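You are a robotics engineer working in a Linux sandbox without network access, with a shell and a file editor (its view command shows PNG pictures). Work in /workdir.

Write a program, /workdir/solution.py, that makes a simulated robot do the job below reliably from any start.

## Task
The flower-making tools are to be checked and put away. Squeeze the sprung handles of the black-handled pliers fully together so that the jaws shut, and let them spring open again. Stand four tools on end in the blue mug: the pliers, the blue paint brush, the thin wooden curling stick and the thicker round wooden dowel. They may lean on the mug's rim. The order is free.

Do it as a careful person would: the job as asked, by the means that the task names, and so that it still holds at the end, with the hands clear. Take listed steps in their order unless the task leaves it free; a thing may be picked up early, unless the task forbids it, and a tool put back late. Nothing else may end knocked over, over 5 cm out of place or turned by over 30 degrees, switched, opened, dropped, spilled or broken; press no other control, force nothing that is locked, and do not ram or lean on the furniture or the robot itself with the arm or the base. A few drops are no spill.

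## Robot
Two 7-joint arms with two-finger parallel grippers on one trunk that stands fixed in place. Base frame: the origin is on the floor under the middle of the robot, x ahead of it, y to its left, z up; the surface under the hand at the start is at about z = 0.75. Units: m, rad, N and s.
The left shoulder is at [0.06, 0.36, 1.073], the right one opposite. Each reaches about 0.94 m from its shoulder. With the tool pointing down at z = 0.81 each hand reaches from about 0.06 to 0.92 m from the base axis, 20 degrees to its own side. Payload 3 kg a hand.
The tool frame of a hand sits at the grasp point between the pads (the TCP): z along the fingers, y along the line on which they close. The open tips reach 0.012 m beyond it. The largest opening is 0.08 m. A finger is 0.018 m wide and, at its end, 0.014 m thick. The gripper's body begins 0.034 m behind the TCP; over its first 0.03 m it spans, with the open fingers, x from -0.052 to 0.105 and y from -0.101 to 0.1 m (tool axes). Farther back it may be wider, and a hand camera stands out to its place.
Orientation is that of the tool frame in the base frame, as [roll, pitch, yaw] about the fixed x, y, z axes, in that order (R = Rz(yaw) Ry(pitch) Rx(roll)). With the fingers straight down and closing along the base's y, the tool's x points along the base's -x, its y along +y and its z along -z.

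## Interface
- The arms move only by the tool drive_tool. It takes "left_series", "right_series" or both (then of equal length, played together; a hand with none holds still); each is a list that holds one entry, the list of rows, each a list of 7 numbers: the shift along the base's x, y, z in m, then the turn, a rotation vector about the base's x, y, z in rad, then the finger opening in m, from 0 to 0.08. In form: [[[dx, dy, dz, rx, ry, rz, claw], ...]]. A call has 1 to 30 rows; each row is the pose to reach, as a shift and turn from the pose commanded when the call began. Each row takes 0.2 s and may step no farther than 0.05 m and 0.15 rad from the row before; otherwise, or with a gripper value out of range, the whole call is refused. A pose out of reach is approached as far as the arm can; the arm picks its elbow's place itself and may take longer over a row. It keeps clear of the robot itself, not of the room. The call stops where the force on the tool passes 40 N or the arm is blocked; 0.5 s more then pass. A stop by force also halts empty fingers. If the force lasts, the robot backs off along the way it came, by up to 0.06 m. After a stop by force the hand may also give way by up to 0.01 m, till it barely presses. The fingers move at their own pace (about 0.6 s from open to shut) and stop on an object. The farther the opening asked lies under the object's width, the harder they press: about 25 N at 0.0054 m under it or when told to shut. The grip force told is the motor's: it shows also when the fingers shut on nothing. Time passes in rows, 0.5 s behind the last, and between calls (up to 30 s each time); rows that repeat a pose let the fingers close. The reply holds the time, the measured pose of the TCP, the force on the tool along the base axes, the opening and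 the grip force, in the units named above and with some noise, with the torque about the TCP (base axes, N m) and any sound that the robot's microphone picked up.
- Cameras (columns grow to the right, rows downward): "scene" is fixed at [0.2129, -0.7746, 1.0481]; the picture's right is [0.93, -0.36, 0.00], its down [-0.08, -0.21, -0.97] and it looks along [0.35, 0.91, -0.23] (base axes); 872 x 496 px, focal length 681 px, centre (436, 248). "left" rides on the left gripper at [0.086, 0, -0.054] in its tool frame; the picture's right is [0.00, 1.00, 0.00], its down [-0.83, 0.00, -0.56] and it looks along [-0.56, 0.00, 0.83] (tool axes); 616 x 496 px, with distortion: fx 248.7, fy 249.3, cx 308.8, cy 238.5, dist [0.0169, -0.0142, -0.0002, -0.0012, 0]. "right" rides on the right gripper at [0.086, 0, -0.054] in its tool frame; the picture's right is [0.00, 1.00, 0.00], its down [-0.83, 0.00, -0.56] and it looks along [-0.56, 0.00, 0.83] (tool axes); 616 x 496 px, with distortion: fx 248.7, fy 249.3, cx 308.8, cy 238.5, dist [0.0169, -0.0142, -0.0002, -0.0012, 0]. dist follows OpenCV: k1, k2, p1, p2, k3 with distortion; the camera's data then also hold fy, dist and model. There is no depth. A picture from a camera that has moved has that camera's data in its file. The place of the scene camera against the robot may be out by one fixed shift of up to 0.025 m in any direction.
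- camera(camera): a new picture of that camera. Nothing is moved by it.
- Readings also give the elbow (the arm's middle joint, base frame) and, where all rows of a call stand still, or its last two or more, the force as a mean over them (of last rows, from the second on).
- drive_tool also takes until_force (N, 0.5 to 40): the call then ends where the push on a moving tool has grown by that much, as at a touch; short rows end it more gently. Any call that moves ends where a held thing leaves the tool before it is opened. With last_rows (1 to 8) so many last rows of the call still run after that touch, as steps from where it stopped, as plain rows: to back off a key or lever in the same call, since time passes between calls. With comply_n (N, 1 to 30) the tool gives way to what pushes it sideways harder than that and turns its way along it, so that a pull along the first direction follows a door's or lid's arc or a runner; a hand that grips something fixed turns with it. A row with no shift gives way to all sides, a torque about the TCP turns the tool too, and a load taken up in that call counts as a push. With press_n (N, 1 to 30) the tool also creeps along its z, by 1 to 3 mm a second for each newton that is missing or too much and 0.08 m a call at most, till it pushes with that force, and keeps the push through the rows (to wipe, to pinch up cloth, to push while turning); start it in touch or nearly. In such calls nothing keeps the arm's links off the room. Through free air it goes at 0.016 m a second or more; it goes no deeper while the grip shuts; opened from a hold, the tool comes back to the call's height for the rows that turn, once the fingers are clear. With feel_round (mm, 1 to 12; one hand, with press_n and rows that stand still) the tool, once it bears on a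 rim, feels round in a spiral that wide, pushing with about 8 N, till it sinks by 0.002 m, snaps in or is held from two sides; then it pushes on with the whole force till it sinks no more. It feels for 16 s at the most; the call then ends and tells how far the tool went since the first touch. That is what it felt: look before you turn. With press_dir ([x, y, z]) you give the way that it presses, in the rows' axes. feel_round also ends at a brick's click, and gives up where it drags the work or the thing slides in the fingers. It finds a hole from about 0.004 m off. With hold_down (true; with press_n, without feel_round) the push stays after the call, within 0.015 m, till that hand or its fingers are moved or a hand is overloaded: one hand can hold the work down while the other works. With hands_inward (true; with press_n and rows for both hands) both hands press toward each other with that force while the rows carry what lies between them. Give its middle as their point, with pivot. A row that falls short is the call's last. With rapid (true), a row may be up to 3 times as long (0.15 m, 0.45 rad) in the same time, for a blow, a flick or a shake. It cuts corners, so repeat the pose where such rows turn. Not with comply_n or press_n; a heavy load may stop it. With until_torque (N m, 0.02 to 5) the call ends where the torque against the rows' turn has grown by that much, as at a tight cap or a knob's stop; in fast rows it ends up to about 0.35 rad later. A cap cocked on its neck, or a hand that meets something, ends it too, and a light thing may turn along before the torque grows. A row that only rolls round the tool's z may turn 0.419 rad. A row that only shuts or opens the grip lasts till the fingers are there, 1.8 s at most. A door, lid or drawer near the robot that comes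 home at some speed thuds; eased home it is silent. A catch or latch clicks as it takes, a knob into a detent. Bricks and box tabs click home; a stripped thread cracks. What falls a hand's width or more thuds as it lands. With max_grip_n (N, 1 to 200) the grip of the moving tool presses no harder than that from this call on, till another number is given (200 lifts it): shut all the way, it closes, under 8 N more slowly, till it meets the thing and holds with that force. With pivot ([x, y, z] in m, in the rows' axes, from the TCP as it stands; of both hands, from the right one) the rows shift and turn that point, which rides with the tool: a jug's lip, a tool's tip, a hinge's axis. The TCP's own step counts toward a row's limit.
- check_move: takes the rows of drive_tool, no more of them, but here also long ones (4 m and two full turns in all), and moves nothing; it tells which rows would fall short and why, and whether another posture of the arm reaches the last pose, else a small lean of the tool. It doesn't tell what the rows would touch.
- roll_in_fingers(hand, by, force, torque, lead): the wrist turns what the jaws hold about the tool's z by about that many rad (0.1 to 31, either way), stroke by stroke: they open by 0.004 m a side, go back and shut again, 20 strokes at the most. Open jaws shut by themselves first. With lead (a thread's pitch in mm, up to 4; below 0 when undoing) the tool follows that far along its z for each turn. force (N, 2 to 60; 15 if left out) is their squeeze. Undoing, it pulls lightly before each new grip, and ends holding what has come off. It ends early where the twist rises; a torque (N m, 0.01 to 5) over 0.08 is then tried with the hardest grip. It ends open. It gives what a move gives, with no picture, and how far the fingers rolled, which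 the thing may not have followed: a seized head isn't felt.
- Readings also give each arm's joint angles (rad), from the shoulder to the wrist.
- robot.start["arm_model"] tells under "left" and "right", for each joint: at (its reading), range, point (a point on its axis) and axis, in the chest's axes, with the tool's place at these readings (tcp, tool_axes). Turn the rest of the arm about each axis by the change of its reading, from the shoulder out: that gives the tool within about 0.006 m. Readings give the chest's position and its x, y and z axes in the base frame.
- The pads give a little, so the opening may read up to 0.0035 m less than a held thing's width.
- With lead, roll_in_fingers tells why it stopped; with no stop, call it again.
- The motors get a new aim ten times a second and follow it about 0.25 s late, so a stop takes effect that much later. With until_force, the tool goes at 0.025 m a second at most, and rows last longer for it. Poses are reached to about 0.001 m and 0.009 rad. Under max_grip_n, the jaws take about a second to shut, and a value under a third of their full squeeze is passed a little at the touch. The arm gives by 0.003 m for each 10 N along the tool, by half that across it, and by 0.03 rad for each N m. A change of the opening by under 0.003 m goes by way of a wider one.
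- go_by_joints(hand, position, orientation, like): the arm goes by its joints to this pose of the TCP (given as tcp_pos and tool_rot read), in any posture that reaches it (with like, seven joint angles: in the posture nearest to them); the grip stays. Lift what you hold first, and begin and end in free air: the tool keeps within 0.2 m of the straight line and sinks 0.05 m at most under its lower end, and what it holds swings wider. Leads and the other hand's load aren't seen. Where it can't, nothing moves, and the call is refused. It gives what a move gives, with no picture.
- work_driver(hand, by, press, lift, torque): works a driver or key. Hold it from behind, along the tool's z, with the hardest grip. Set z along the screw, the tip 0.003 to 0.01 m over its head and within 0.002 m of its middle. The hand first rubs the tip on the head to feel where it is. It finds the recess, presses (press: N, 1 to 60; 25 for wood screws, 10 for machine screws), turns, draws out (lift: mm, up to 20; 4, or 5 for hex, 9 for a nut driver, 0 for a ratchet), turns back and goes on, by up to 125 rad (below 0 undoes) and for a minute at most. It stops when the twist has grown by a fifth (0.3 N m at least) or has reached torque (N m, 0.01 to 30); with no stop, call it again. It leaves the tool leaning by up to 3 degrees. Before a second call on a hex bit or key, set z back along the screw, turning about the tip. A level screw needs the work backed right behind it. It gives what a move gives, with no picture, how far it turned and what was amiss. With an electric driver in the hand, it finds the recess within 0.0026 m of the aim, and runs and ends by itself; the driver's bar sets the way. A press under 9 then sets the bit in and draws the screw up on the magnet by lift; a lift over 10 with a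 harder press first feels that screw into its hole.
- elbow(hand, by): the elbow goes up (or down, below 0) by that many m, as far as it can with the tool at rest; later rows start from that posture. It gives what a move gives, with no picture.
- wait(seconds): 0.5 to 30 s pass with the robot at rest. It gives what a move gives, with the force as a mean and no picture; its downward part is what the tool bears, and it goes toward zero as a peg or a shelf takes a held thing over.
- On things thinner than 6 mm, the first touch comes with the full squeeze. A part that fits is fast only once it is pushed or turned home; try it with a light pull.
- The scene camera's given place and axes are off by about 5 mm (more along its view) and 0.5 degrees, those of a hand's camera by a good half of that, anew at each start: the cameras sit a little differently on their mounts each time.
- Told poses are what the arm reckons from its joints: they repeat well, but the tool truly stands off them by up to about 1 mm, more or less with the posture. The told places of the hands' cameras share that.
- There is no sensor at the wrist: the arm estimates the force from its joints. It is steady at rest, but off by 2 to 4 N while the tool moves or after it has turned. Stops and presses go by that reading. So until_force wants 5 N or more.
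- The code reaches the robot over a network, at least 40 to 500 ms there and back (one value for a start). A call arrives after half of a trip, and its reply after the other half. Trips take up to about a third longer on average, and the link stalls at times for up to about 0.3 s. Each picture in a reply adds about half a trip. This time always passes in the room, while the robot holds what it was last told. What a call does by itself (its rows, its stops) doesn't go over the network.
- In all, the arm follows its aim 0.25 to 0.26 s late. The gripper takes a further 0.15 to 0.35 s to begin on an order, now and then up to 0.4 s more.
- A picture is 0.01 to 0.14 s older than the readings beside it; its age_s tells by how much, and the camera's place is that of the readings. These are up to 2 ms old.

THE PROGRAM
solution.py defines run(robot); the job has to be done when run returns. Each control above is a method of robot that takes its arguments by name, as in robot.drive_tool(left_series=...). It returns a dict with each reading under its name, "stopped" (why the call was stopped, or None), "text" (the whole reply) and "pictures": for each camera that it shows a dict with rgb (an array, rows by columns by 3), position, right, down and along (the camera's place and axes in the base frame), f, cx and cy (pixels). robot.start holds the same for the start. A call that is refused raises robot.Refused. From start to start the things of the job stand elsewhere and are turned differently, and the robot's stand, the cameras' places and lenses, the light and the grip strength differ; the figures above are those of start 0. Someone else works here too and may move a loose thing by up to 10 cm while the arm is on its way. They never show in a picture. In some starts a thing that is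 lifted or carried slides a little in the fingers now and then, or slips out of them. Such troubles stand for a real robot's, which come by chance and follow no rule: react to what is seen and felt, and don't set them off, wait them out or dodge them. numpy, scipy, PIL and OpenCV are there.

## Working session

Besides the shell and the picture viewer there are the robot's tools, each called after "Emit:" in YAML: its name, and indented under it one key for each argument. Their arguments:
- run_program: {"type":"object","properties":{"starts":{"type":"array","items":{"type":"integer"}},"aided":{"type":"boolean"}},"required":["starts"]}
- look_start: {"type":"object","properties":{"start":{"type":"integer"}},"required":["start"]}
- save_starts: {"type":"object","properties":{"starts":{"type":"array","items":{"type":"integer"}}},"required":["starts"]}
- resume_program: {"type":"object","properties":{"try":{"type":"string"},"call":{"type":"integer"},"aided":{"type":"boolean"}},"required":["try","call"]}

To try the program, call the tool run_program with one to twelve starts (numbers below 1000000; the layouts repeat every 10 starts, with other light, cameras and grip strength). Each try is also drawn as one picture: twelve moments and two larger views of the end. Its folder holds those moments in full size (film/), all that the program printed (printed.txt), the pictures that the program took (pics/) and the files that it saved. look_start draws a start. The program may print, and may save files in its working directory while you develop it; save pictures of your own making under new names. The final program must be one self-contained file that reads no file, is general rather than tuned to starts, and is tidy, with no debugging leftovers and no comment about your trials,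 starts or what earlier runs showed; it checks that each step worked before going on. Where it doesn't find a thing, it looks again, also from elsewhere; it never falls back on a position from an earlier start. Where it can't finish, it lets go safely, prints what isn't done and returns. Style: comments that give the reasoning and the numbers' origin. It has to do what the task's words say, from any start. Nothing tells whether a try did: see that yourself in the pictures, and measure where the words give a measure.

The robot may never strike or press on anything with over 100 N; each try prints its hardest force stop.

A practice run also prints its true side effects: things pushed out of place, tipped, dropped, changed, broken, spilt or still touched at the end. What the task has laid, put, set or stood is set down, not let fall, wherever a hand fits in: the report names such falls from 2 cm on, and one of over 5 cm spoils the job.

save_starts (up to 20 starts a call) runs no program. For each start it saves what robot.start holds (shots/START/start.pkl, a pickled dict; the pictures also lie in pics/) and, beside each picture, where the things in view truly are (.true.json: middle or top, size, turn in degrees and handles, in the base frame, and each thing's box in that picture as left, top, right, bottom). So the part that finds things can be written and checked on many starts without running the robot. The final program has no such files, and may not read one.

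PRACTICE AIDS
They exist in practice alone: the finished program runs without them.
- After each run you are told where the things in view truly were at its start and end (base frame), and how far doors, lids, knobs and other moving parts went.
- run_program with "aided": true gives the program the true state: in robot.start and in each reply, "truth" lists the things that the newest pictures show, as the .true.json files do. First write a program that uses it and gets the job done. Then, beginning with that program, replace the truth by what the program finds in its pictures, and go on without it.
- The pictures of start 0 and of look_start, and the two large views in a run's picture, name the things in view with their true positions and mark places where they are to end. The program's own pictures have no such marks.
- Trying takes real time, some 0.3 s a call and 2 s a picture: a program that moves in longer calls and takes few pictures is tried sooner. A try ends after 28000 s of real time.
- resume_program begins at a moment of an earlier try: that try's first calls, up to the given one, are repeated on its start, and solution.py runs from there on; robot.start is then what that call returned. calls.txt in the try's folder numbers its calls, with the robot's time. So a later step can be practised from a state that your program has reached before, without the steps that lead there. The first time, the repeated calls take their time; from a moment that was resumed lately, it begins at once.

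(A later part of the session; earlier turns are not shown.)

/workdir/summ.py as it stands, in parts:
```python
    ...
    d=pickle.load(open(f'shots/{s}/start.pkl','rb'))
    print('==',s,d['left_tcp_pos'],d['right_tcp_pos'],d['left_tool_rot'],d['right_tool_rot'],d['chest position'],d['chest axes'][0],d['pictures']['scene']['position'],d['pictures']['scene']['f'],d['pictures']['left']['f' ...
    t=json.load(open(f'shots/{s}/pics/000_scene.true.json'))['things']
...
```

View /tmp/m.png

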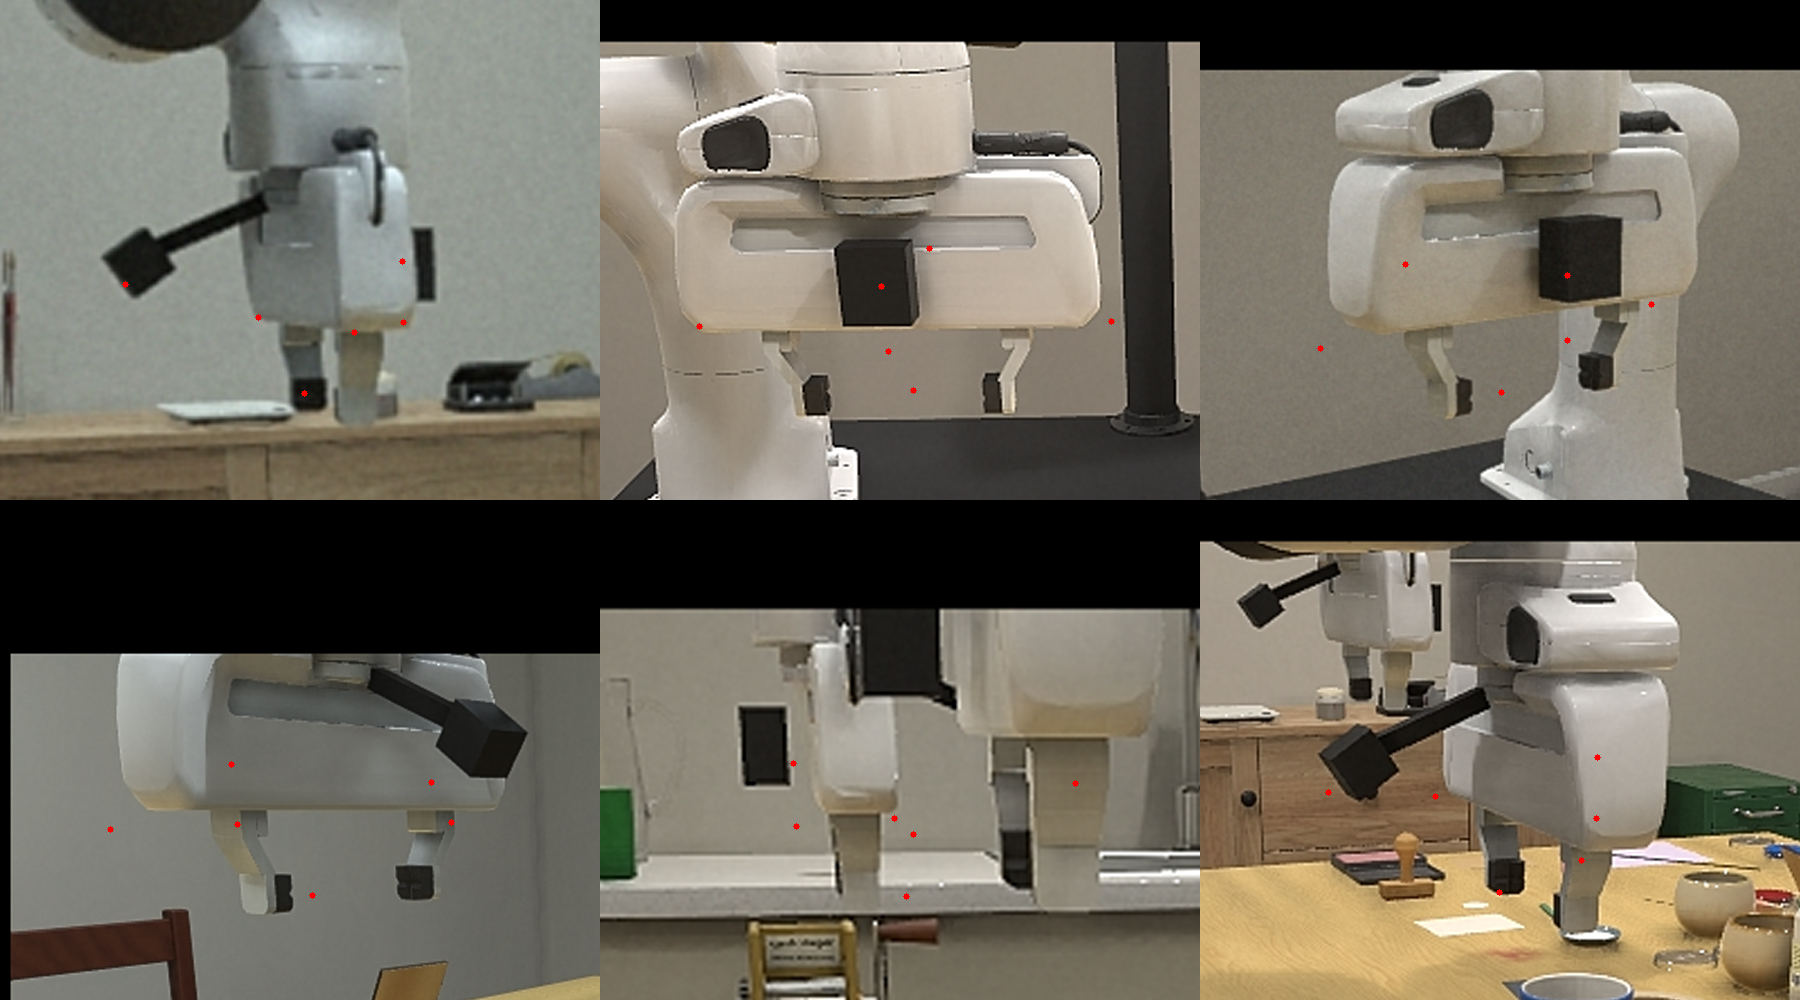

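```bash
cd /workdir; cat > vis.py <<'E'
import pickle, numpy as np, cv2
def project(c,P):
    d=np.asarray(P,np.float64)-c['position']; z=d@c['along']
    x=(d@c['right'])/z; y=(d@c['down'])/z
    k1,k2,p1,p2,k3=c.get('dist',np.zeros(5)); r2=x*x+y*y; k=1+r2*(k1+r2*(k2+r2*k3))
    return np.stack([c['cx']+c['f']*(x*k+2*p1*x*y+p2*(r2+2*x*x)),c['cy']+c.get('fy',c['f'])*(y*k+p1*(r2+2*y*y)+2*p2*x*y)],-1)
def patch(c,centre,yaw,L,W,res):
    s=np.arange(-L,L,res); t=np.arange(-W,W,res); S,T=np.meshgrid(s,-t)
    P=np.array(centre)+S[...,None]*[np.cos(yaw),np.sin(yaw),0]+T[...,None]*[-np.sin(yaw),np.cos(yaw),0]
    return cv2.remap(c['rgb'],project(c,P).astype(np.float32),None,cv2.INTER_CUBIC)
E
cat > /tmp/a.py <<'E'
import sys; sys.path.insert(0,'/workdir')
from vis import *
P=pickle.load(open('runs/002_start0/probe.pkl','rb')); C=[r['pictures'][h] for h,r in P]
res=0.0002
def grid(im):
    im=im.copy()
    for i in range(0,im.shape[1],50): im[::4,i]=(255,0,0) if i==im.shape[1]//2 else (0,255,255)
    for i in range(0,im.shape[0],50): im[i,::4]=(255,0,0) if i==im.shape[0]//2 else (0,255,255)
    return im
a=grid(patch(C[4],[0.604,0.2805,0.755],np.radians(76+7),0.09,0.05,res))
b=grid(patch(C[7],[0.458,0.16,0.754],np.radians(-109),0.09,0.02,res))
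c=grid(patch(C[8],[0.587,-0.306,0.755],np.radians(-1),0.09,0.02,res))
d=grid(patch(C[5],[0.634,-0.104,0.845],np.radians(-100),0.09,0.05,res))
e=cv2.resize(C[7]['rgb'][300:400,195:420],None,fx=4,fy=4,interpolation=cv2.INTER_CUBIC); e=(255*(e/255)**0.5).astype(np.uint8)
cv2.imwrite('/tmp/m.png',np.hstack([np.vstack([a,b,c]),np.vstack([d,e])])[...,::-1])
E
python3 /tmp/a.py
```

```text
(no output)
```

View /tmp/m.png

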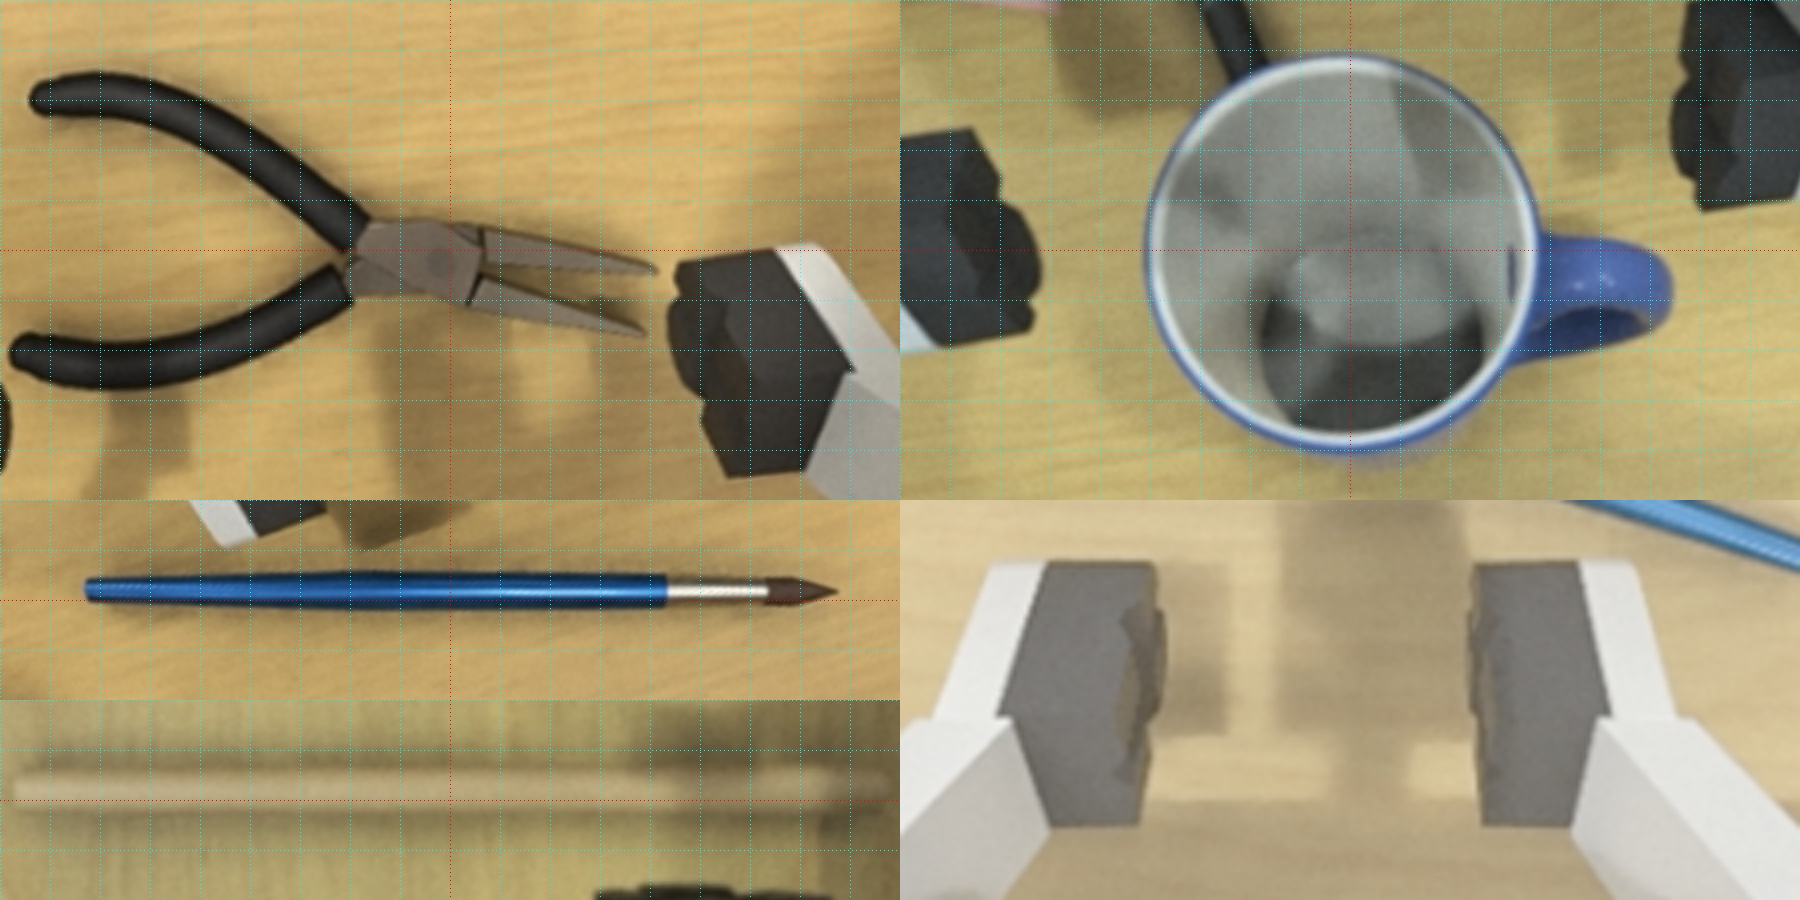

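```bash
cd /workdir; cat > solution.py <<'E'
import numpy as np, time, pickle
from scipy.spatial.transform import Rotation as Rot
DOWN=Rot.from_matrix(np.diag([-1,1,-1.]))
rad=np.radians
def rot(w): return Rot.from_euler('ZXY',[w[3],w[5],w[4]])*DOWN
LOG=[]
class Arm:
    def __init__(s,robot,h):
        s.robot,s.h=robot,h; s.pose=np.zeros(6); s.claw=0.08; s.read(robot.start)
    def read(s,r):
        s.r=r; R=Rot.from_euler('xyz',r[s.h+'_tool_rot']); y,ro,pi=(R*DOWN.inv()).as_euler('ZXY')
        y=s.pose[3]+(y-s.pose[3]+np.pi)%(2*np.pi)-np.pi
        s.pose=np.r_[r[s.h+'_tcp_pos'],y,pi,ro]; s.gap=r[s.h+'_finger_gap']
    def rows(s,poses,claw):
        R0=rot(s.pose).inv()
        return [[*map(float,w[:3]-s.pose[:3]),*map(float,(rot(w)*R0).as_rotvec()),float(claw)] for w in poses]
    def call(s,rows,tag,**k):
        r=s.robot.drive_tool(**{s.h+'_series':[rows]},**k); s.read(r); h=s.h
        extra={a:b for a,b in r.items() if not a.startswith(('left','right','chest')) and a not in('text','truth','pictures','time_s')}
        print(tag,r['time_s'],np.round(s.pose,4),'F',r[h+'_force'],'gap',s.gap,r[h+'_grip_force'],'q',r[h+'_joint angles'],extra)
        LOG.append(('move',h,r)); return r
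    def go(s,*ways,step=0.04,turn=0.12,tag='',**k):
        P=[];a=s.pose
        for b in ways:
            b=np.array(b,float); n=int(max(np.linalg.norm((b-a)[:3])/step,np.linalg.norm((b-a)[3:])/turn))+1
            P+=[a+(b-a)*(i+1)/n for i in range(n)]; a=b
        for i in range(0,len(P),22):
            rows=s.rows(P[i:i+22],s.claw); s.pose[3]=P[i:i+22][-1][3]
            r=s.call(rows,tag,**k)
            if r['stopped']: break
        return r
    def grip(s,claw,n=1,**k):
        s.claw=claw; return s.call([[0,0,0,0,0,0,claw]]*n,'grip',**k)
NAMES=['pliers handle','black-handled pliers','blue paint brush','wooden curling stick','long wooden dowel','blue mug']
def run(robot):
    np.set_printoptions(suppress=True,linewidth=200)
    A={h:Arm(robot,h) for h in('left','right')}
    T={t['name']:t for t in robot.start['truth']}
    def shot(h,names=()):
        r=robot.camera(camera=h); LOG.append(('pic',h,r))
        for t in r['truth']:
            if t['name'] in names: print('     ',{k:v for k,v in t.items() if k in('name','centre','yaw','tilt','now','pivot','foot_top_z')})
    park={'left':[0.42,0.42,1.02,0,0,0],'right':[0.42,-0.45,1.02,0,0,0]}
    for h in A: A[h].go(park[h])
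    mug=np.array(T['spare mug']['top']); th=rad(40); Z=np.array([0,0,1,0,0,0.])
    for name,h,off in(('black-handled pliers','left',(0.008,-0.004)),('blue paint brush','left',(-0.015,0.015)),('wooden curling stick','left',(-0.02,0)),('long wooden dowel','right',(-0.015,-0.018))):
        t=T[name]; a=A[h]; print('=====',name)
        if 'pliers' in name:
            ang=rad(t['yaw']-3); u=np.array([np.cos(ang),np.sin(ang),0]); g=np.array(T['pliers handle']['pivot'])-0.066*u; L=0.107; op=0.08
        else:
            ang=rad(t['yaw']+180); u=np.array([np.cos(ang),np.sin(ang),0]); back=0.04 if 'brush' in name else 0.02
            g=np.array(t['centre'])-(t['size'][0]/2-back)*u; L=t['size'][0]-back; op=0.03
        yaw=np.arctan2(-u[1],-u[0]); w=np.r_[0,0,0,yaw,th,0]; R=rot(w)
        w[:3]=np.r_[g[:2],0.75]-R.apply([-0.009,0,0.012])
        a.claw=op; a.go(w+0.2*Z,w+0.07*Z,tag='hover'); shot(h,[name])
        a.go(w+0.005*Z,tag='down',step=0.02); a.go(w-0.008*Z,step=0.001,until_force=6,tag='touch'); print('   touch dz',a.pose[2]-w[2])
        print(robot.wait(seconds=0.5)[h+'_force'])
        a.go(a.pose+0.001*Z,tag='up1'); print('   dz',a.pose[2]-w[2]); shot('scene')
        if 'pliers' in name:
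            a.grip(0,max_grip_n=10); shot(h,NAMES[:2]); a.grip(0,max_grip_n=25); shot(h,NAMES[:2]); a.grip(0,max_grip_n=200); shot(h,NAMES[:2]); a.grip(0.08); shot(h,NAMES[:2])
        a.grip(0,max_grip_n=200); shot(h,[name])
        foot=rot(a.pose).inv().apply(g+L*u-a.pose[:3])
        a.go(w+0.03*Z,tag='lift',step=0.02); shot(h,[name])
        az=np.arctan2(mug[1]-(0.36 if h=='left' else -0.36),mug[0]-0.06)
        v=np.r_[0,0,0,az,th-np.pi/2,0]; v[:3]=mug+[*off,0]-rot(v).apply(foot)
        a.go(w+0.22*Z,v+0.16*Z,tag='over'); shot(h,[name]); shot('scene')
        a.go(v+0.05*Z,step=0.01,until_force=8,tag='in'); shot(h,NAMES)
        a.go(v+0.003*Z,step=0.01,until_force=8,tag='in'); shot(h,NAMES); shot('scene')
        a.grip(op); shot(h,NAMES)
        v=a.pose.copy(); v[:3]-=rot(v).apply([0,0,0.04]); a.go(v,v+0.1*Z,tag='out')
        a.go([mug[0]+0.04,mug[1],0.98,0,rad(34),0],tag='look'); shot(h,NAMES); shot('scene')
        if 'stick' in name or 'dowel' in name: a.go(park[h])
    pickle.dump(LOG,open('log.pkl','wb'))
E
cat > mont.py <<'E'
import sys,glob,cv2,numpy as np
fs=sys.argv[3:]; cols=int(sys.argv[1]); k=float(sys.argv[2])
ims=[]
for f in fs:
    im=cv2.imread(f); im=cv2.resize(im,None,fx=k,fy=k,interpolation=cv2.INTER_AREA); cv2.putText(im,f.split('/')[-1][:-4],(3,14),0,0.5,(0,0,255),1); ims.append(im)
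h=max(i.shape[0] for i in ims); w=max(i.shape[1] for i in ims)
M=np.zeros((h*((len(ims)+cols-1)//cols),w*cols,3),np.uint8)
for i,im in enumerate(ims): M[i//cols*h:i//cols*h+im.shape[0],i%cols*w:i%cols*w+im.shape[1]]=im
cv2.imwrite('/tmp/m.png',M)
E
```

```text
(no output)
```

Emit:
run_program:
  starts: [0]
  aided: true

```text
start 0: the program ran to its end; ended at 152 s after 113 calls; force stops 0; side effects: none; picture: runs/003_start0/film.png
truly, at the start (base frame, m): pliers handle middle [0.611, 0.247, 0.754], turned to -0.0 degrees (shut 0.0, open 14.0); black-handled pliers middle [0.59, 0.263, 0.755], turned 76.0 degrees; spare mug top [0.634, -0.104, 0.757], turned -100.0 degrees; blue paint brush middle [0.458, 0.16, 0.754], turned -109.0 degrees; wooden curling stick middle [0.477, 0.458, 0.754], turned 111.0 degrees; long wooden dowel middle [0.587, -0.306, 0.755], turned -1.0 degrees; blue mug middle [0.631, -0.122, 0.797], turned -100.0 degrees; glue nozzle cap middle [0.825, -0.267, 0.862], turned -105.0 degrees; number 3 glue bottle middle [0.825, -0.267, 0.796], turned -105.0 degrees; black wax crayon middle [0.749, -0.076, 0.757], turned 13.0 degrees; pale pink crepe paper scrap middle [0.795, -0.155, 0.751], its own corners [[0.823, -0.148, 0.75], [0.788, -0.131, 0.75], [0.762, -0.164, 0.75], [0.807, -0.179, 0.75]], 100% lying open; lilac crepe paper swatch middle [0.804, -0.2, 0.75], its own corners [[0.837, -0.181, 0.75], [0.776, -0.181, 0.75], [0.773, -0.214, 0.75], [0.829, -0.223, 0.75]], 100% lying open; purple pastel pan middle [0.83, -0.088, 0.756], turned 180.0 degrees; pale pink crepe paper scrap middle [0.781, 0.004, 0.752], its own corners [[0.801, 0.027, 0.752], [0.779, 0.048, 0.754], [0.755, -0.026, 0.75],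 [0.793, -0.033, 0.751]], 100% lying open; cream pastel stick middle [0.914, -0.225, 0.778], turned 178.0 degrees; bright blue pastel stick middle [0.917, -0.192, 0.778], turned 179.0 degrees
truly, at the end (base frame, m): pliers handle middle [0.71, -0.14, 0.755], turned to -0.0 degrees (shut 0.0, open 14.0); black-handled pliers middle [0.707, -0.167, 0.755], turned -32.0 degrees; spare mug top [0.634, -0.104, 0.757], turned -99.0 degrees; blue paint brush middle [0.641, -0.112, 0.817], turned -45.0 degrees; wooden curling stick middle [0.617, -0.094, 0.827], turned 123.0 degrees; long wooden dowel middle [0.621, -0.121, 0.842], turned -127.0 degrees; crimper crank middle [0.559, -0.765, 0.893], turned to 0.0 degrees (shut 0.0, open 360.0); blue bottle vase middle [0.73, -0.5, 0.823], turned 180.0 degrees; crimper rear roller middle [0.573, -0.795, 0.885], turned to 0.0 degrees (shut 0.0, open 360.0); grey backing card middle [0.74, 0.35, 0.75], turned 174.0 degrees
truly, parts that move: pliers handle turns from 0 (shut) to 14 (open) degrees: -0 at the start, -0 to 14 on the way, -0 at the end; crimper crank turns from 0 (shut) to 360 (open) degrees: 0 at the start, 0 to 0 on the way, 0 at the end; crimper rear roller turns from 0 (shut) to 360 (open) degrees: 0 at the start, 0 to 0 on the way, 0 at the end
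   {'name': 'wooden curling stick', 'centre': [0.617, -0.094, 0.827], 'yaw': 123.0, 'tilt': 123, 'foot_top_z': [0.757, 0.898]}
      {'name': 'long wooden dowel', 'centre': [0.62, -0.121, 0.844], 'yaw': 122.0, 'tilt': 90, 'foot_top_z': [0.76, 0.929]}
      {'name': 'blue mug', 'centre': [0.631, -0.122, 0.797], 'yaw': -99.0, 'tilt': 0, 'foot_top_z': [0.75, 0.845]}
grip 143.1 [ 0.6093 -0.1249  0.9102  0.4163 -0.878  -0.0036] F [0.0, 0.0, -0.3] gap 0.0298 0.0 q [1.785, 1.04, -1.306, 2.283, 2.389, 0.642, -1.552] {'stopped': None}
      {'name': 'pliers handle', 'centre': [0.71, -0.14, 0.755], 'pivot': [0.729, -0.169, 0.755], 'now': -0.0}
      {'name': 'black-handled pliers', 'centre': [0.707, -0.167, 0.755], 'yaw': -32.0, 'tilt': 180, 'foot_top_z': [0.75, 0.759]}
      {'name': 'blue paint brush', 'centre': [0.641, -0.112, 0.817], 'yaw': -45.0, 'tilt': 54, 'foot_top_z': [0.756, 0.878]}
      {'name': 'wooden curling stick', 'centre': [0.617, -0.094, 0.827], 'yaw': 123.0, 'tilt': 123, 'foot_top_z': [0.757, 0.898]}
      {'name': 'long wooden dowel', 'centre': [0.621, -0.121, 0.842], 'yaw': -127.0, 'tilt': 90, 'foot_top_z': [0.757, 0.926]}
      {'name': 'blue mug', 'centre': [0.631, -0.122, 0.797], 'yaw': -99.0, 'tilt': 0, 'foot_top_z': [0.75, 0.845]}
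out 144.9 [ 0.5805 -0.1375  1.0356  0.4183 -0.875  -0.0036] F [-0.6, 0.6, -0.9] gap 0.0298 0.2 q [2.073, 0.826, -1.644, 2.4, 1.984, 0.553, -1.368] {'stopped': None}
look 148.2 [ 0.674  -0.1042  0.98   -0.0024  0.592   0.003 ] F [-0.2, -3.3, 0.3] gap 0.0298 0.0 q [0.702, 1.159, -1.014, 0.733, 0.958, 2.131, 0.115] {'stopped': None}
      {'name': 'pliers handle', 'centre': [0.71, -0.14, 0.755], 'pivot': [0.729, -0.169, 0.755], 'now': -0.0}
      {'name': 'black-handled pliers', 'centre': [0.707, -0.167, 0.755], 'yaw': -32.0, 'tilt': 180, 'foot_top_z': [0.75, 0.759]}
      {'name': 'blue paint brush', 'centre': [0.641, -0.112, 0.817], 'yaw': -45.0, 'tilt': 54, 'foot_top_z': [0.756, 0.878]}
      {'name': 'wooden curling stick', 'centre': [0.617, -0.094, 0.827], 'yaw': 123.0, 'tilt': 123, 'foot_top_z': [0.757, 0.898]}
      {'name': 'long wooden dowel', 'centre': [0.621, -0.121, 0.842], 'yaw': -127.0, 'tilt': 90, 'foot_top_z': [0.757, 0.926]}
      {'name': 'blue mug', 'centre': [0.631, -0.122, 0.797], 'yaw': -99.0, 'tilt': 0, 'foot_top_z': [0.75, 0.845]}
 151.5 [ 0.4203 -0.4493  1.0198  0.0056  0.002   0.0036] F [-2.1, -1.8, 1.7] gap 0.0298 0.0 q [1.806, 0.913, -2.122, 2.632, 0.798, 1.237, -0.885] {'stopped': None}
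```

```bash
cd /workdir; sed -e "s/{'stopped': None}//; s/'name': //; s/'centre': //; s/'foot_top_z'//" runs/003_start0/printed.txt | grep -v "blue mug" | head -68 | cut -c1-230; python3 mont.py 5 0.5 $(ls runs/003_start0/pics/*.png | tail -n +4 | head -20)
```

```text
 1.2 [ 0.4189  0.42    1.0202 -0.0016 -0.003  -0.0016] F [-0.3, -1.5, 1.9] gap 0.08 0.1 q [-0.11, -0.511, -0.058, 2.717, -0.031, 0.932, -0.143] 
 3.6 [ 0.4203 -0.4498  1.0197  0.0006 -0.001   0.0036] F [0.1, 1.0, -0.4] gap 0.08 0.1 q [-0.07, -0.49, -0.178, 2.697, -0.099, 0.93, -0.166] 
===== black-handled pliers
hover 8.4 [ 0.5859  0.2155  0.8347 -1.8636  0.702   0.0012] F [3.5, 1.9, 0.6] gap 0.08 0.1 q [0.288, 0.482, 0.155, 2.098, -0.99, 0.977, -0.682] 
      {'black-handled pliers', [0.59, 0.263, 0.755], 'yaw': 76.0, 'tilt': 0, : [0.75, 0.759]}
down 9.9 [ 0.5838  0.2172  0.7698 -1.871   0.701   0.0005] F [4.1, 2.4, 0.5] gap 0.08 0.1 q [0.307, 0.628, 0.122, 2.053, -1.068, 0.916, -0.588] 
touch 12.2 [ 0.5847  0.2162  0.765  -1.871   0.701   0.0005] F [-0.3, -0.3, -0.7] gap 0.08 0.0 q [0.309, 0.641, 0.119, 2.044, -1.072, 0.911, -0.583] {'stopped': "stopped in row 9 (left hand): the force on the tool changed by as mu
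   touch dz 2.2378195393413236e-05
[-0.3, -0.5, -0.8]
up1 14.1 [ 0.5848  0.2167  0.7659 -1.871   0.701   0.0005] F [-0.7, -0.2, -1.0] gap 0.08 0.0 q [0.309, 0.639, 0.12, 2.046, -1.07, 0.913, -0.585] 
   dz 0.0009223781953934251
grip 17.0 [ 0.5842  0.2168  0.7661 -1.8712  0.693  -0.0005] F [-0.2, 0.1, -0.5] gap 0.0453 8.4 q [0.304, 0.635, 0.122, 2.049, -1.068, 0.904, -0.588] {'stopped': None, 'heard': 'thud'}
      {'pliers handle', [0.605, 0.251, 0.754], 'pivot': [0.606, 0.285, 0.755], 'now': 14.0}
      {'black-handled pliers', [0.592, 0.267, 0.755], 'yaw': 78.0, 'tilt': 0, : [0.75, 0.759]}
grip 18.4 [ 0.5842  0.2168  0.7661 -1.8712  0.693  -0.0005] F [-0.3, 0.1, -0.2] gap 0.0448 23.5 q [0.304, 0.635, 0.122, 2.049, -1.068, 0.904, -0.588] 
      {'pliers handle', [0.605, 0.251, 0.754], 'pivot': [0.606, 0.285, 0.755], 'now': 14.0}
      {'black-handled pliers', [0.592, 0.267, 0.755], 'yaw': 78.0, 'tilt': 0, : [0.75, 0.759]}
grip 19.4 [ 0.5842  0.2168  0.7661 -1.8712  0.693  -0.0005] F [-0.4, -0.1, -0.3] gap 0.0448 24.1 q [0.304, 0.635, 0.122, 2.049, -1.068, 0.904, -0.588] 
      {'pliers handle', [0.605, 0.251, 0.754], 'pivot': [0.606, 0.285, 0.755], 'now': 14.0}
      {'black-handled pliers', [0.592, 0.267, 0.755], 'yaw': 78.0, 'tilt': 0, : [0.75, 0.759]}
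grip 20.9 [ 0.5842  0.2168  0.7661 -1.8712  0.693  -0.0005] F [-0.5, 0.1, -0.1] gap 0.0798 0.1 q [0.304, 0.635, 0.122, 2.049, -1.068, 0.904, -0.588] 
      {'pliers handle', [0.609, 0.249, 0.754], 'pivot': [0.605, 0.283, 0.755], 'now': -0.0}
      {'black-handled pliers', [0.59, 0.267, 0.755], 'yaw': 70.0, 'tilt': 0, : [0.75, 0.759]}
grip 22.8 [ 0.5843  0.2168  0.766  -1.8712  0.693  -0.0005] F [-0.4, 0.2, -0.4] gap 0.0444 24.1 q [0.304, 0.635, 0.122, 2.049, -1.068, 0.904, -0.588] {'stopped': None, 'heard': 'thud'}
      {'black-handled pliers', [0.593, 0.269, 0.755], 'yaw': 77.0, 'tilt': 0, : [0.75, 0.759]}
lift 23.9 [ 0.5847  0.2157  0.7945 -1.8629  0.701  -0.002 ] F [-1.1, -1.0, -2.7] gap 0.0443 23.9 q [0.3, 0.571, 0.134, 2.072, -1.031, 0.941, -0.623] 
      {'black-handled pliers', [0.593, 0.266, 0.77], 'yaw': 77.0, 'tilt': 16, : [0.749, 0.792]}
over 29.2 [ 0.633  -0.1013  1.024  -0.6744 -0.874   0.001 ] F [-3.9, -2.9, -1.4] gap 0.044 23.4 q [0.696, 0.431, 0.009, 1.995, 0.171, -0.161, -0.154] 
      {'black-handled pliers', [0.664, -0.135, 0.985], 'yaw': -45.0, 'tilt': 134, : [0.937, 1.033]}
in 34.5 [ 0.6343 -0.1018  0.9147 -0.6824 -0.873   0.001 ] F [0.0, -1.4, -0.5] gap 0.044 23.3 q [0.62, 0.661, 0.091, 1.958, 0.122, -0.353, -0.152] 
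      {'pliers handle', [0.67, -0.117, 0.884], 'pivot': [0.682, -0.139, 0.86], 'now': 14.0}
      {'black-handled pliers', [0.665, -0.136, 0.875], 'yaw': -45.0, 'tilt': 134, : [0.827, 0.923]}
      {'blue paint brush', [0.458, 0.16, 0.754], 'yaw': -109.0, 'tilt': 0, : [0.75, 0.758]}
      {'wooden curling stick', [0.477, 0.458, 0.754], 'yaw': 111.0, 'tilt': 0, : [0.75, 0.757]}
      {'long wooden dowel', [0.587, -0.306, 0.755], 'yaw': -1.0, 'tilt': 0, : [0.75, 0.76]}
in 37.1 [ 0.6339 -0.1006  0.868  -0.6834 -0.875   0.001 ] F [-0.5, 0.3, 0.7] gap 0.0439 22.3 q [0.609, 0.771, 0.099, 1.92, 0.103, -0.424, -0.15] 
      {'pliers handle', [0.676, -0.122, 0.848], 'pivot': [0.693, -0.148, 0.834], 'now': 14.0}
      {'black-handled pliers', [0.673, -0.142, 0.843], 'yaw': -44.0, 'tilt': 155, : [0.812, 0.873]}
      {'blue paint brush', [0.458, 0.16, 0.754], 'yaw': -109.0, 'tilt': 0, : [0.75, 0.758]}
      {'wooden curling stick', [0.477, 0.458, 0.754], 'yaw': 111.0, 'tilt': 0, : [0.75, 0.757]}
      {'long wooden dowel', [0.587, -0.306, 0.755], 'yaw': -1.0, 'tilt': 0, : [0.75, 0.76]}
grip 38.6 [ 0.6339 -0.1006  0.8679 -0.6834 -0.875   0.001 ] F [-0.2, 0.0, 0.2] gap 0.0799 0.1 q [0.609, 0.771, 0.099, 1.92, 0.103, -0.424, -0.15] 
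      {'pliers handle', [0.71, -0.14, 0.755], 'pivot': [0.729, -0.169, 0.755], 'now': -0.0}
      {'black-handled pliers', [0.707, -0.167, 0.755], 'yaw': -32.0, 'tilt': 180, : [0.75, 0.759]}
      {'blue paint brush', [0.458, 0.16, 0.754], 'yaw': -109.0, 'tilt': 0, : [0.75, 0.758]}
      {'wooden curling stick', [0.477, 0.458, 0.754], 'yaw': 111.0, 'tilt': 0, : [0.75, 0.757]}
      {'long wooden dowel', [0.587, -0.306, 0.755], 'yaw': -1.0, 'tilt': 0, : [0.75, 0.76]}
out 40.3 [ 0.6103 -0.0812  0.9919 -0.6834 -0.873   0.001 ] F [0.3, 0.1, -2.0] gap 0.0799 0.1 q [0.616, 0.422, 0.091, 2.115, 0.134, -0.271, -0.148] 
look 43.4 [ 0.6566 -0.0969  0.9836 -0.17    0.227   0.0016] F [-1.6, 1.4, 0.1] gap 0.0799 0.0 q [0.698, 1.129, -0.253, 0.489, 0.318, 1.747, 0.417] 
      {'pliers handle', [0.71, -0.14, 0.755], 'pivot': [0.729, -0.169, 0.755], 'now': -0.0}
      {'black-handled pliers', [0.707, -0.167, 0.755], 'yaw': -32.0, 'tilt': 180, : [0.75, 0.759]}
      {'blue paint brush', [0.458, 0.16, 0.754], 'yaw': -109.0, 'tilt': 0, : [0.75, 0.758]}
      {'wooden curling stick', [0.477, 0.458, 0.754], 'yaw': 111.0, 'tilt': 0, : [0.75, 0.757]}
      {'long wooden dowel', [0.587, -0.306, 0.755], 'yaw': -1.0, 'tilt': 0, : [0.75, 0.76]}
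===== blue paint brush
hover 48.1 [ 0.4464  0.1284  0.835  -1.9049  0.704   0.0027] F [2.9, 4.2, -1.7] gap 0.0302 0.0 q [1.218, 0.368, -0.48, 2.353, -0.632, 0.874, -0.648] 
      {'blue paint brush', [0.458, 0.16, 0.754], 'yaw': -109.0, 'tilt': 0, : [0.75, 0.758]}
down 49.7 [ 0.4473  0.1281  0.7702 -1.9033  0.697  -0.0003] F [2.5, 3.4, -1.1] gap 0.0302 0.2 q [1.173, 0.546, -0.438, 2.309, -0.618, 0.744, -0.599] 
touch 52.0 [ 0.4474  0.1283  0.7652 -1.9033  0.697  -0.0003] F [0.6, 0.4, 0.5] gap 0.0302 0.1 q [1.189, 0.565, -0.452, 2.307, -0.604, 0.728, -0.606] {'stopped': "stopped in row 9 (left hand): the force on the tool changed by as mu
   touch dz 0.0002223781953933912
[1.2, 0.9, -0.2]
up1 53.9 [ 0.4475  0.1284  0.7662 -1.8952  0.697  -0.0005] F [1.1, 1.5, -0.7] gap 0.0302 0.2 q [1.187, 0.562, -0.45, 2.306, -0.597, 0.733, -0.606] 
   dz 0.001222378195393392
grip 55.4 [ 0.4475  0.1285  0.7661 -1.8952  0.697  -0.0005] F [1.2, 1.5, -1.2] gap 0.0064 25.5 q [1.187, 0.564, -0.45, 2.306, -0.597, 0.733, -0.606] 
      {'blue paint brush', [0.458, 0.16, 0.754], 'yaw': -109.0, 'tilt': 0, : [0.75, 0.758]}
lift 56.6 [ 0.4476  0.1284  0.7947 -1.9052  0.696  -0.0005] F [1.0, -0.7, -0.8] gap 0.0064 25.3 q [1.197, 0.478, -0.463, 2.332, -0.616, 0.784, -0.625] 
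      {'blue paint brush', [0.458, 0.16, 0.783], 'yaw': -109.0, 'tilt': 0, : [0.779, 0.787]}
over 61.7 [ 0.609  -0.0817  1.0229 -0.6774 -0.869   0.001 ] F [-3.3, -3.5, 1.4] gap 0.0063 24.6 q [0.798, 0.393, 0.044, 1.913, 1.377, -0.138, -1.285] 
```

View /tmp/m.png

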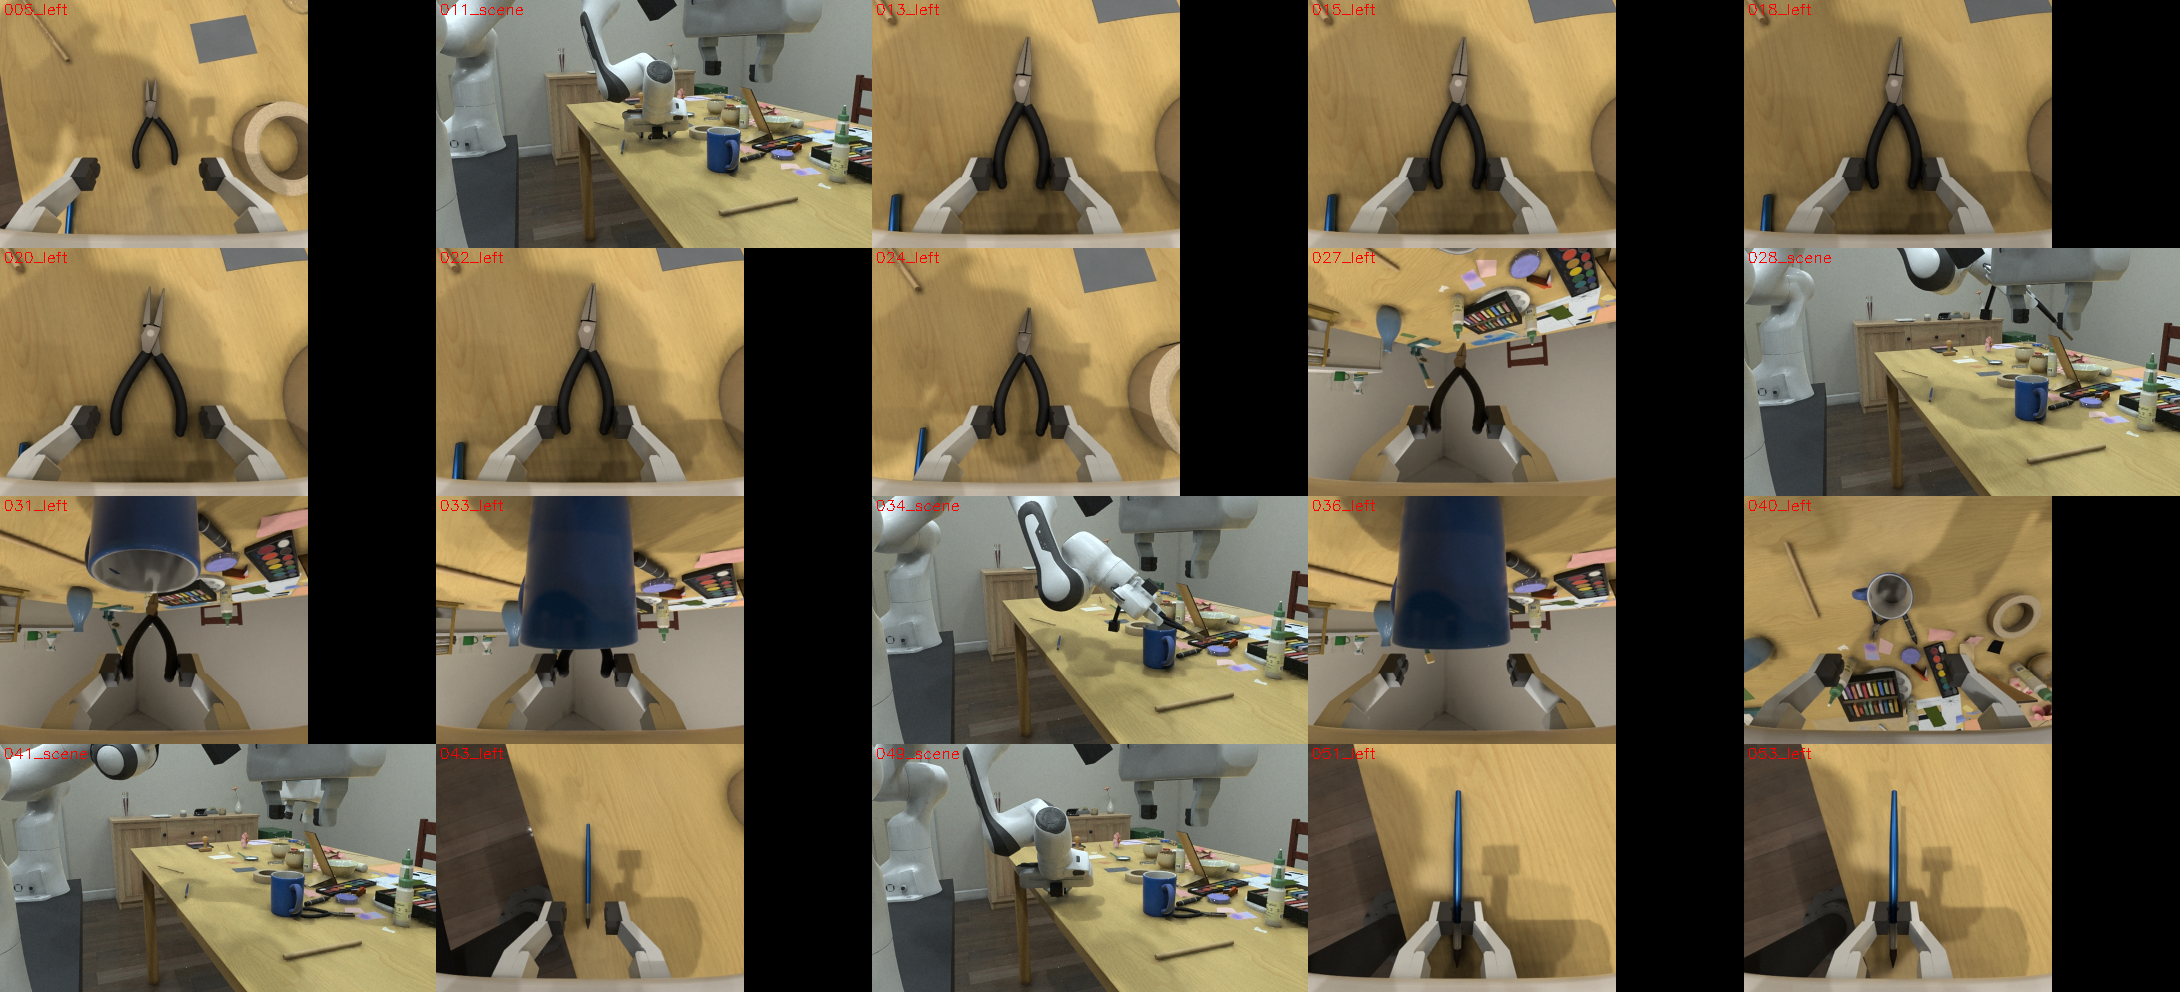

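```bash
cd /workdir; cp solution.py exp1.py; python3 - <<'E'
s=open('exp1.py').read()
s=s[:s.index('def run(robot)')]+'''
def run(robot):
    import io,contextlib
    A={h:Arm(robot,h) for h in('left','right')}
    def shot(h,tag):
        r=robot.camera(camera=h); LOG.append((tag,h,r))
    with contextlib.redirect_stdout(io.StringIO()):
        A['right'].go([0.52,-0.52,1.08,0,rad(8),0])
        for h,ys in(('left',(0.05,0.15,0.25,0.35,0.45)),('right',(-0.52,-0.42,-0.32,-0.22,-0.12))):
            for y in ys:
                A[h].go([0.55,y,1.08,0,rad(8),0]); shot(h,'sweep')
        for h,y in(('right',-0.25),('left',0.3)):
            for w in([0.6,y,1.0,1.3,0.2,0],[0.6,y,1.0,-1.3,0.2,0],[0.55,y,0.95,0,0.3,0]):
                A[h].go(w); shot(h,'extra')
    pickle.dump(LOG,open('log.pkl','wb'))
'''
open('solution.py','w').write(s)
E
```

```text
(no output)
```

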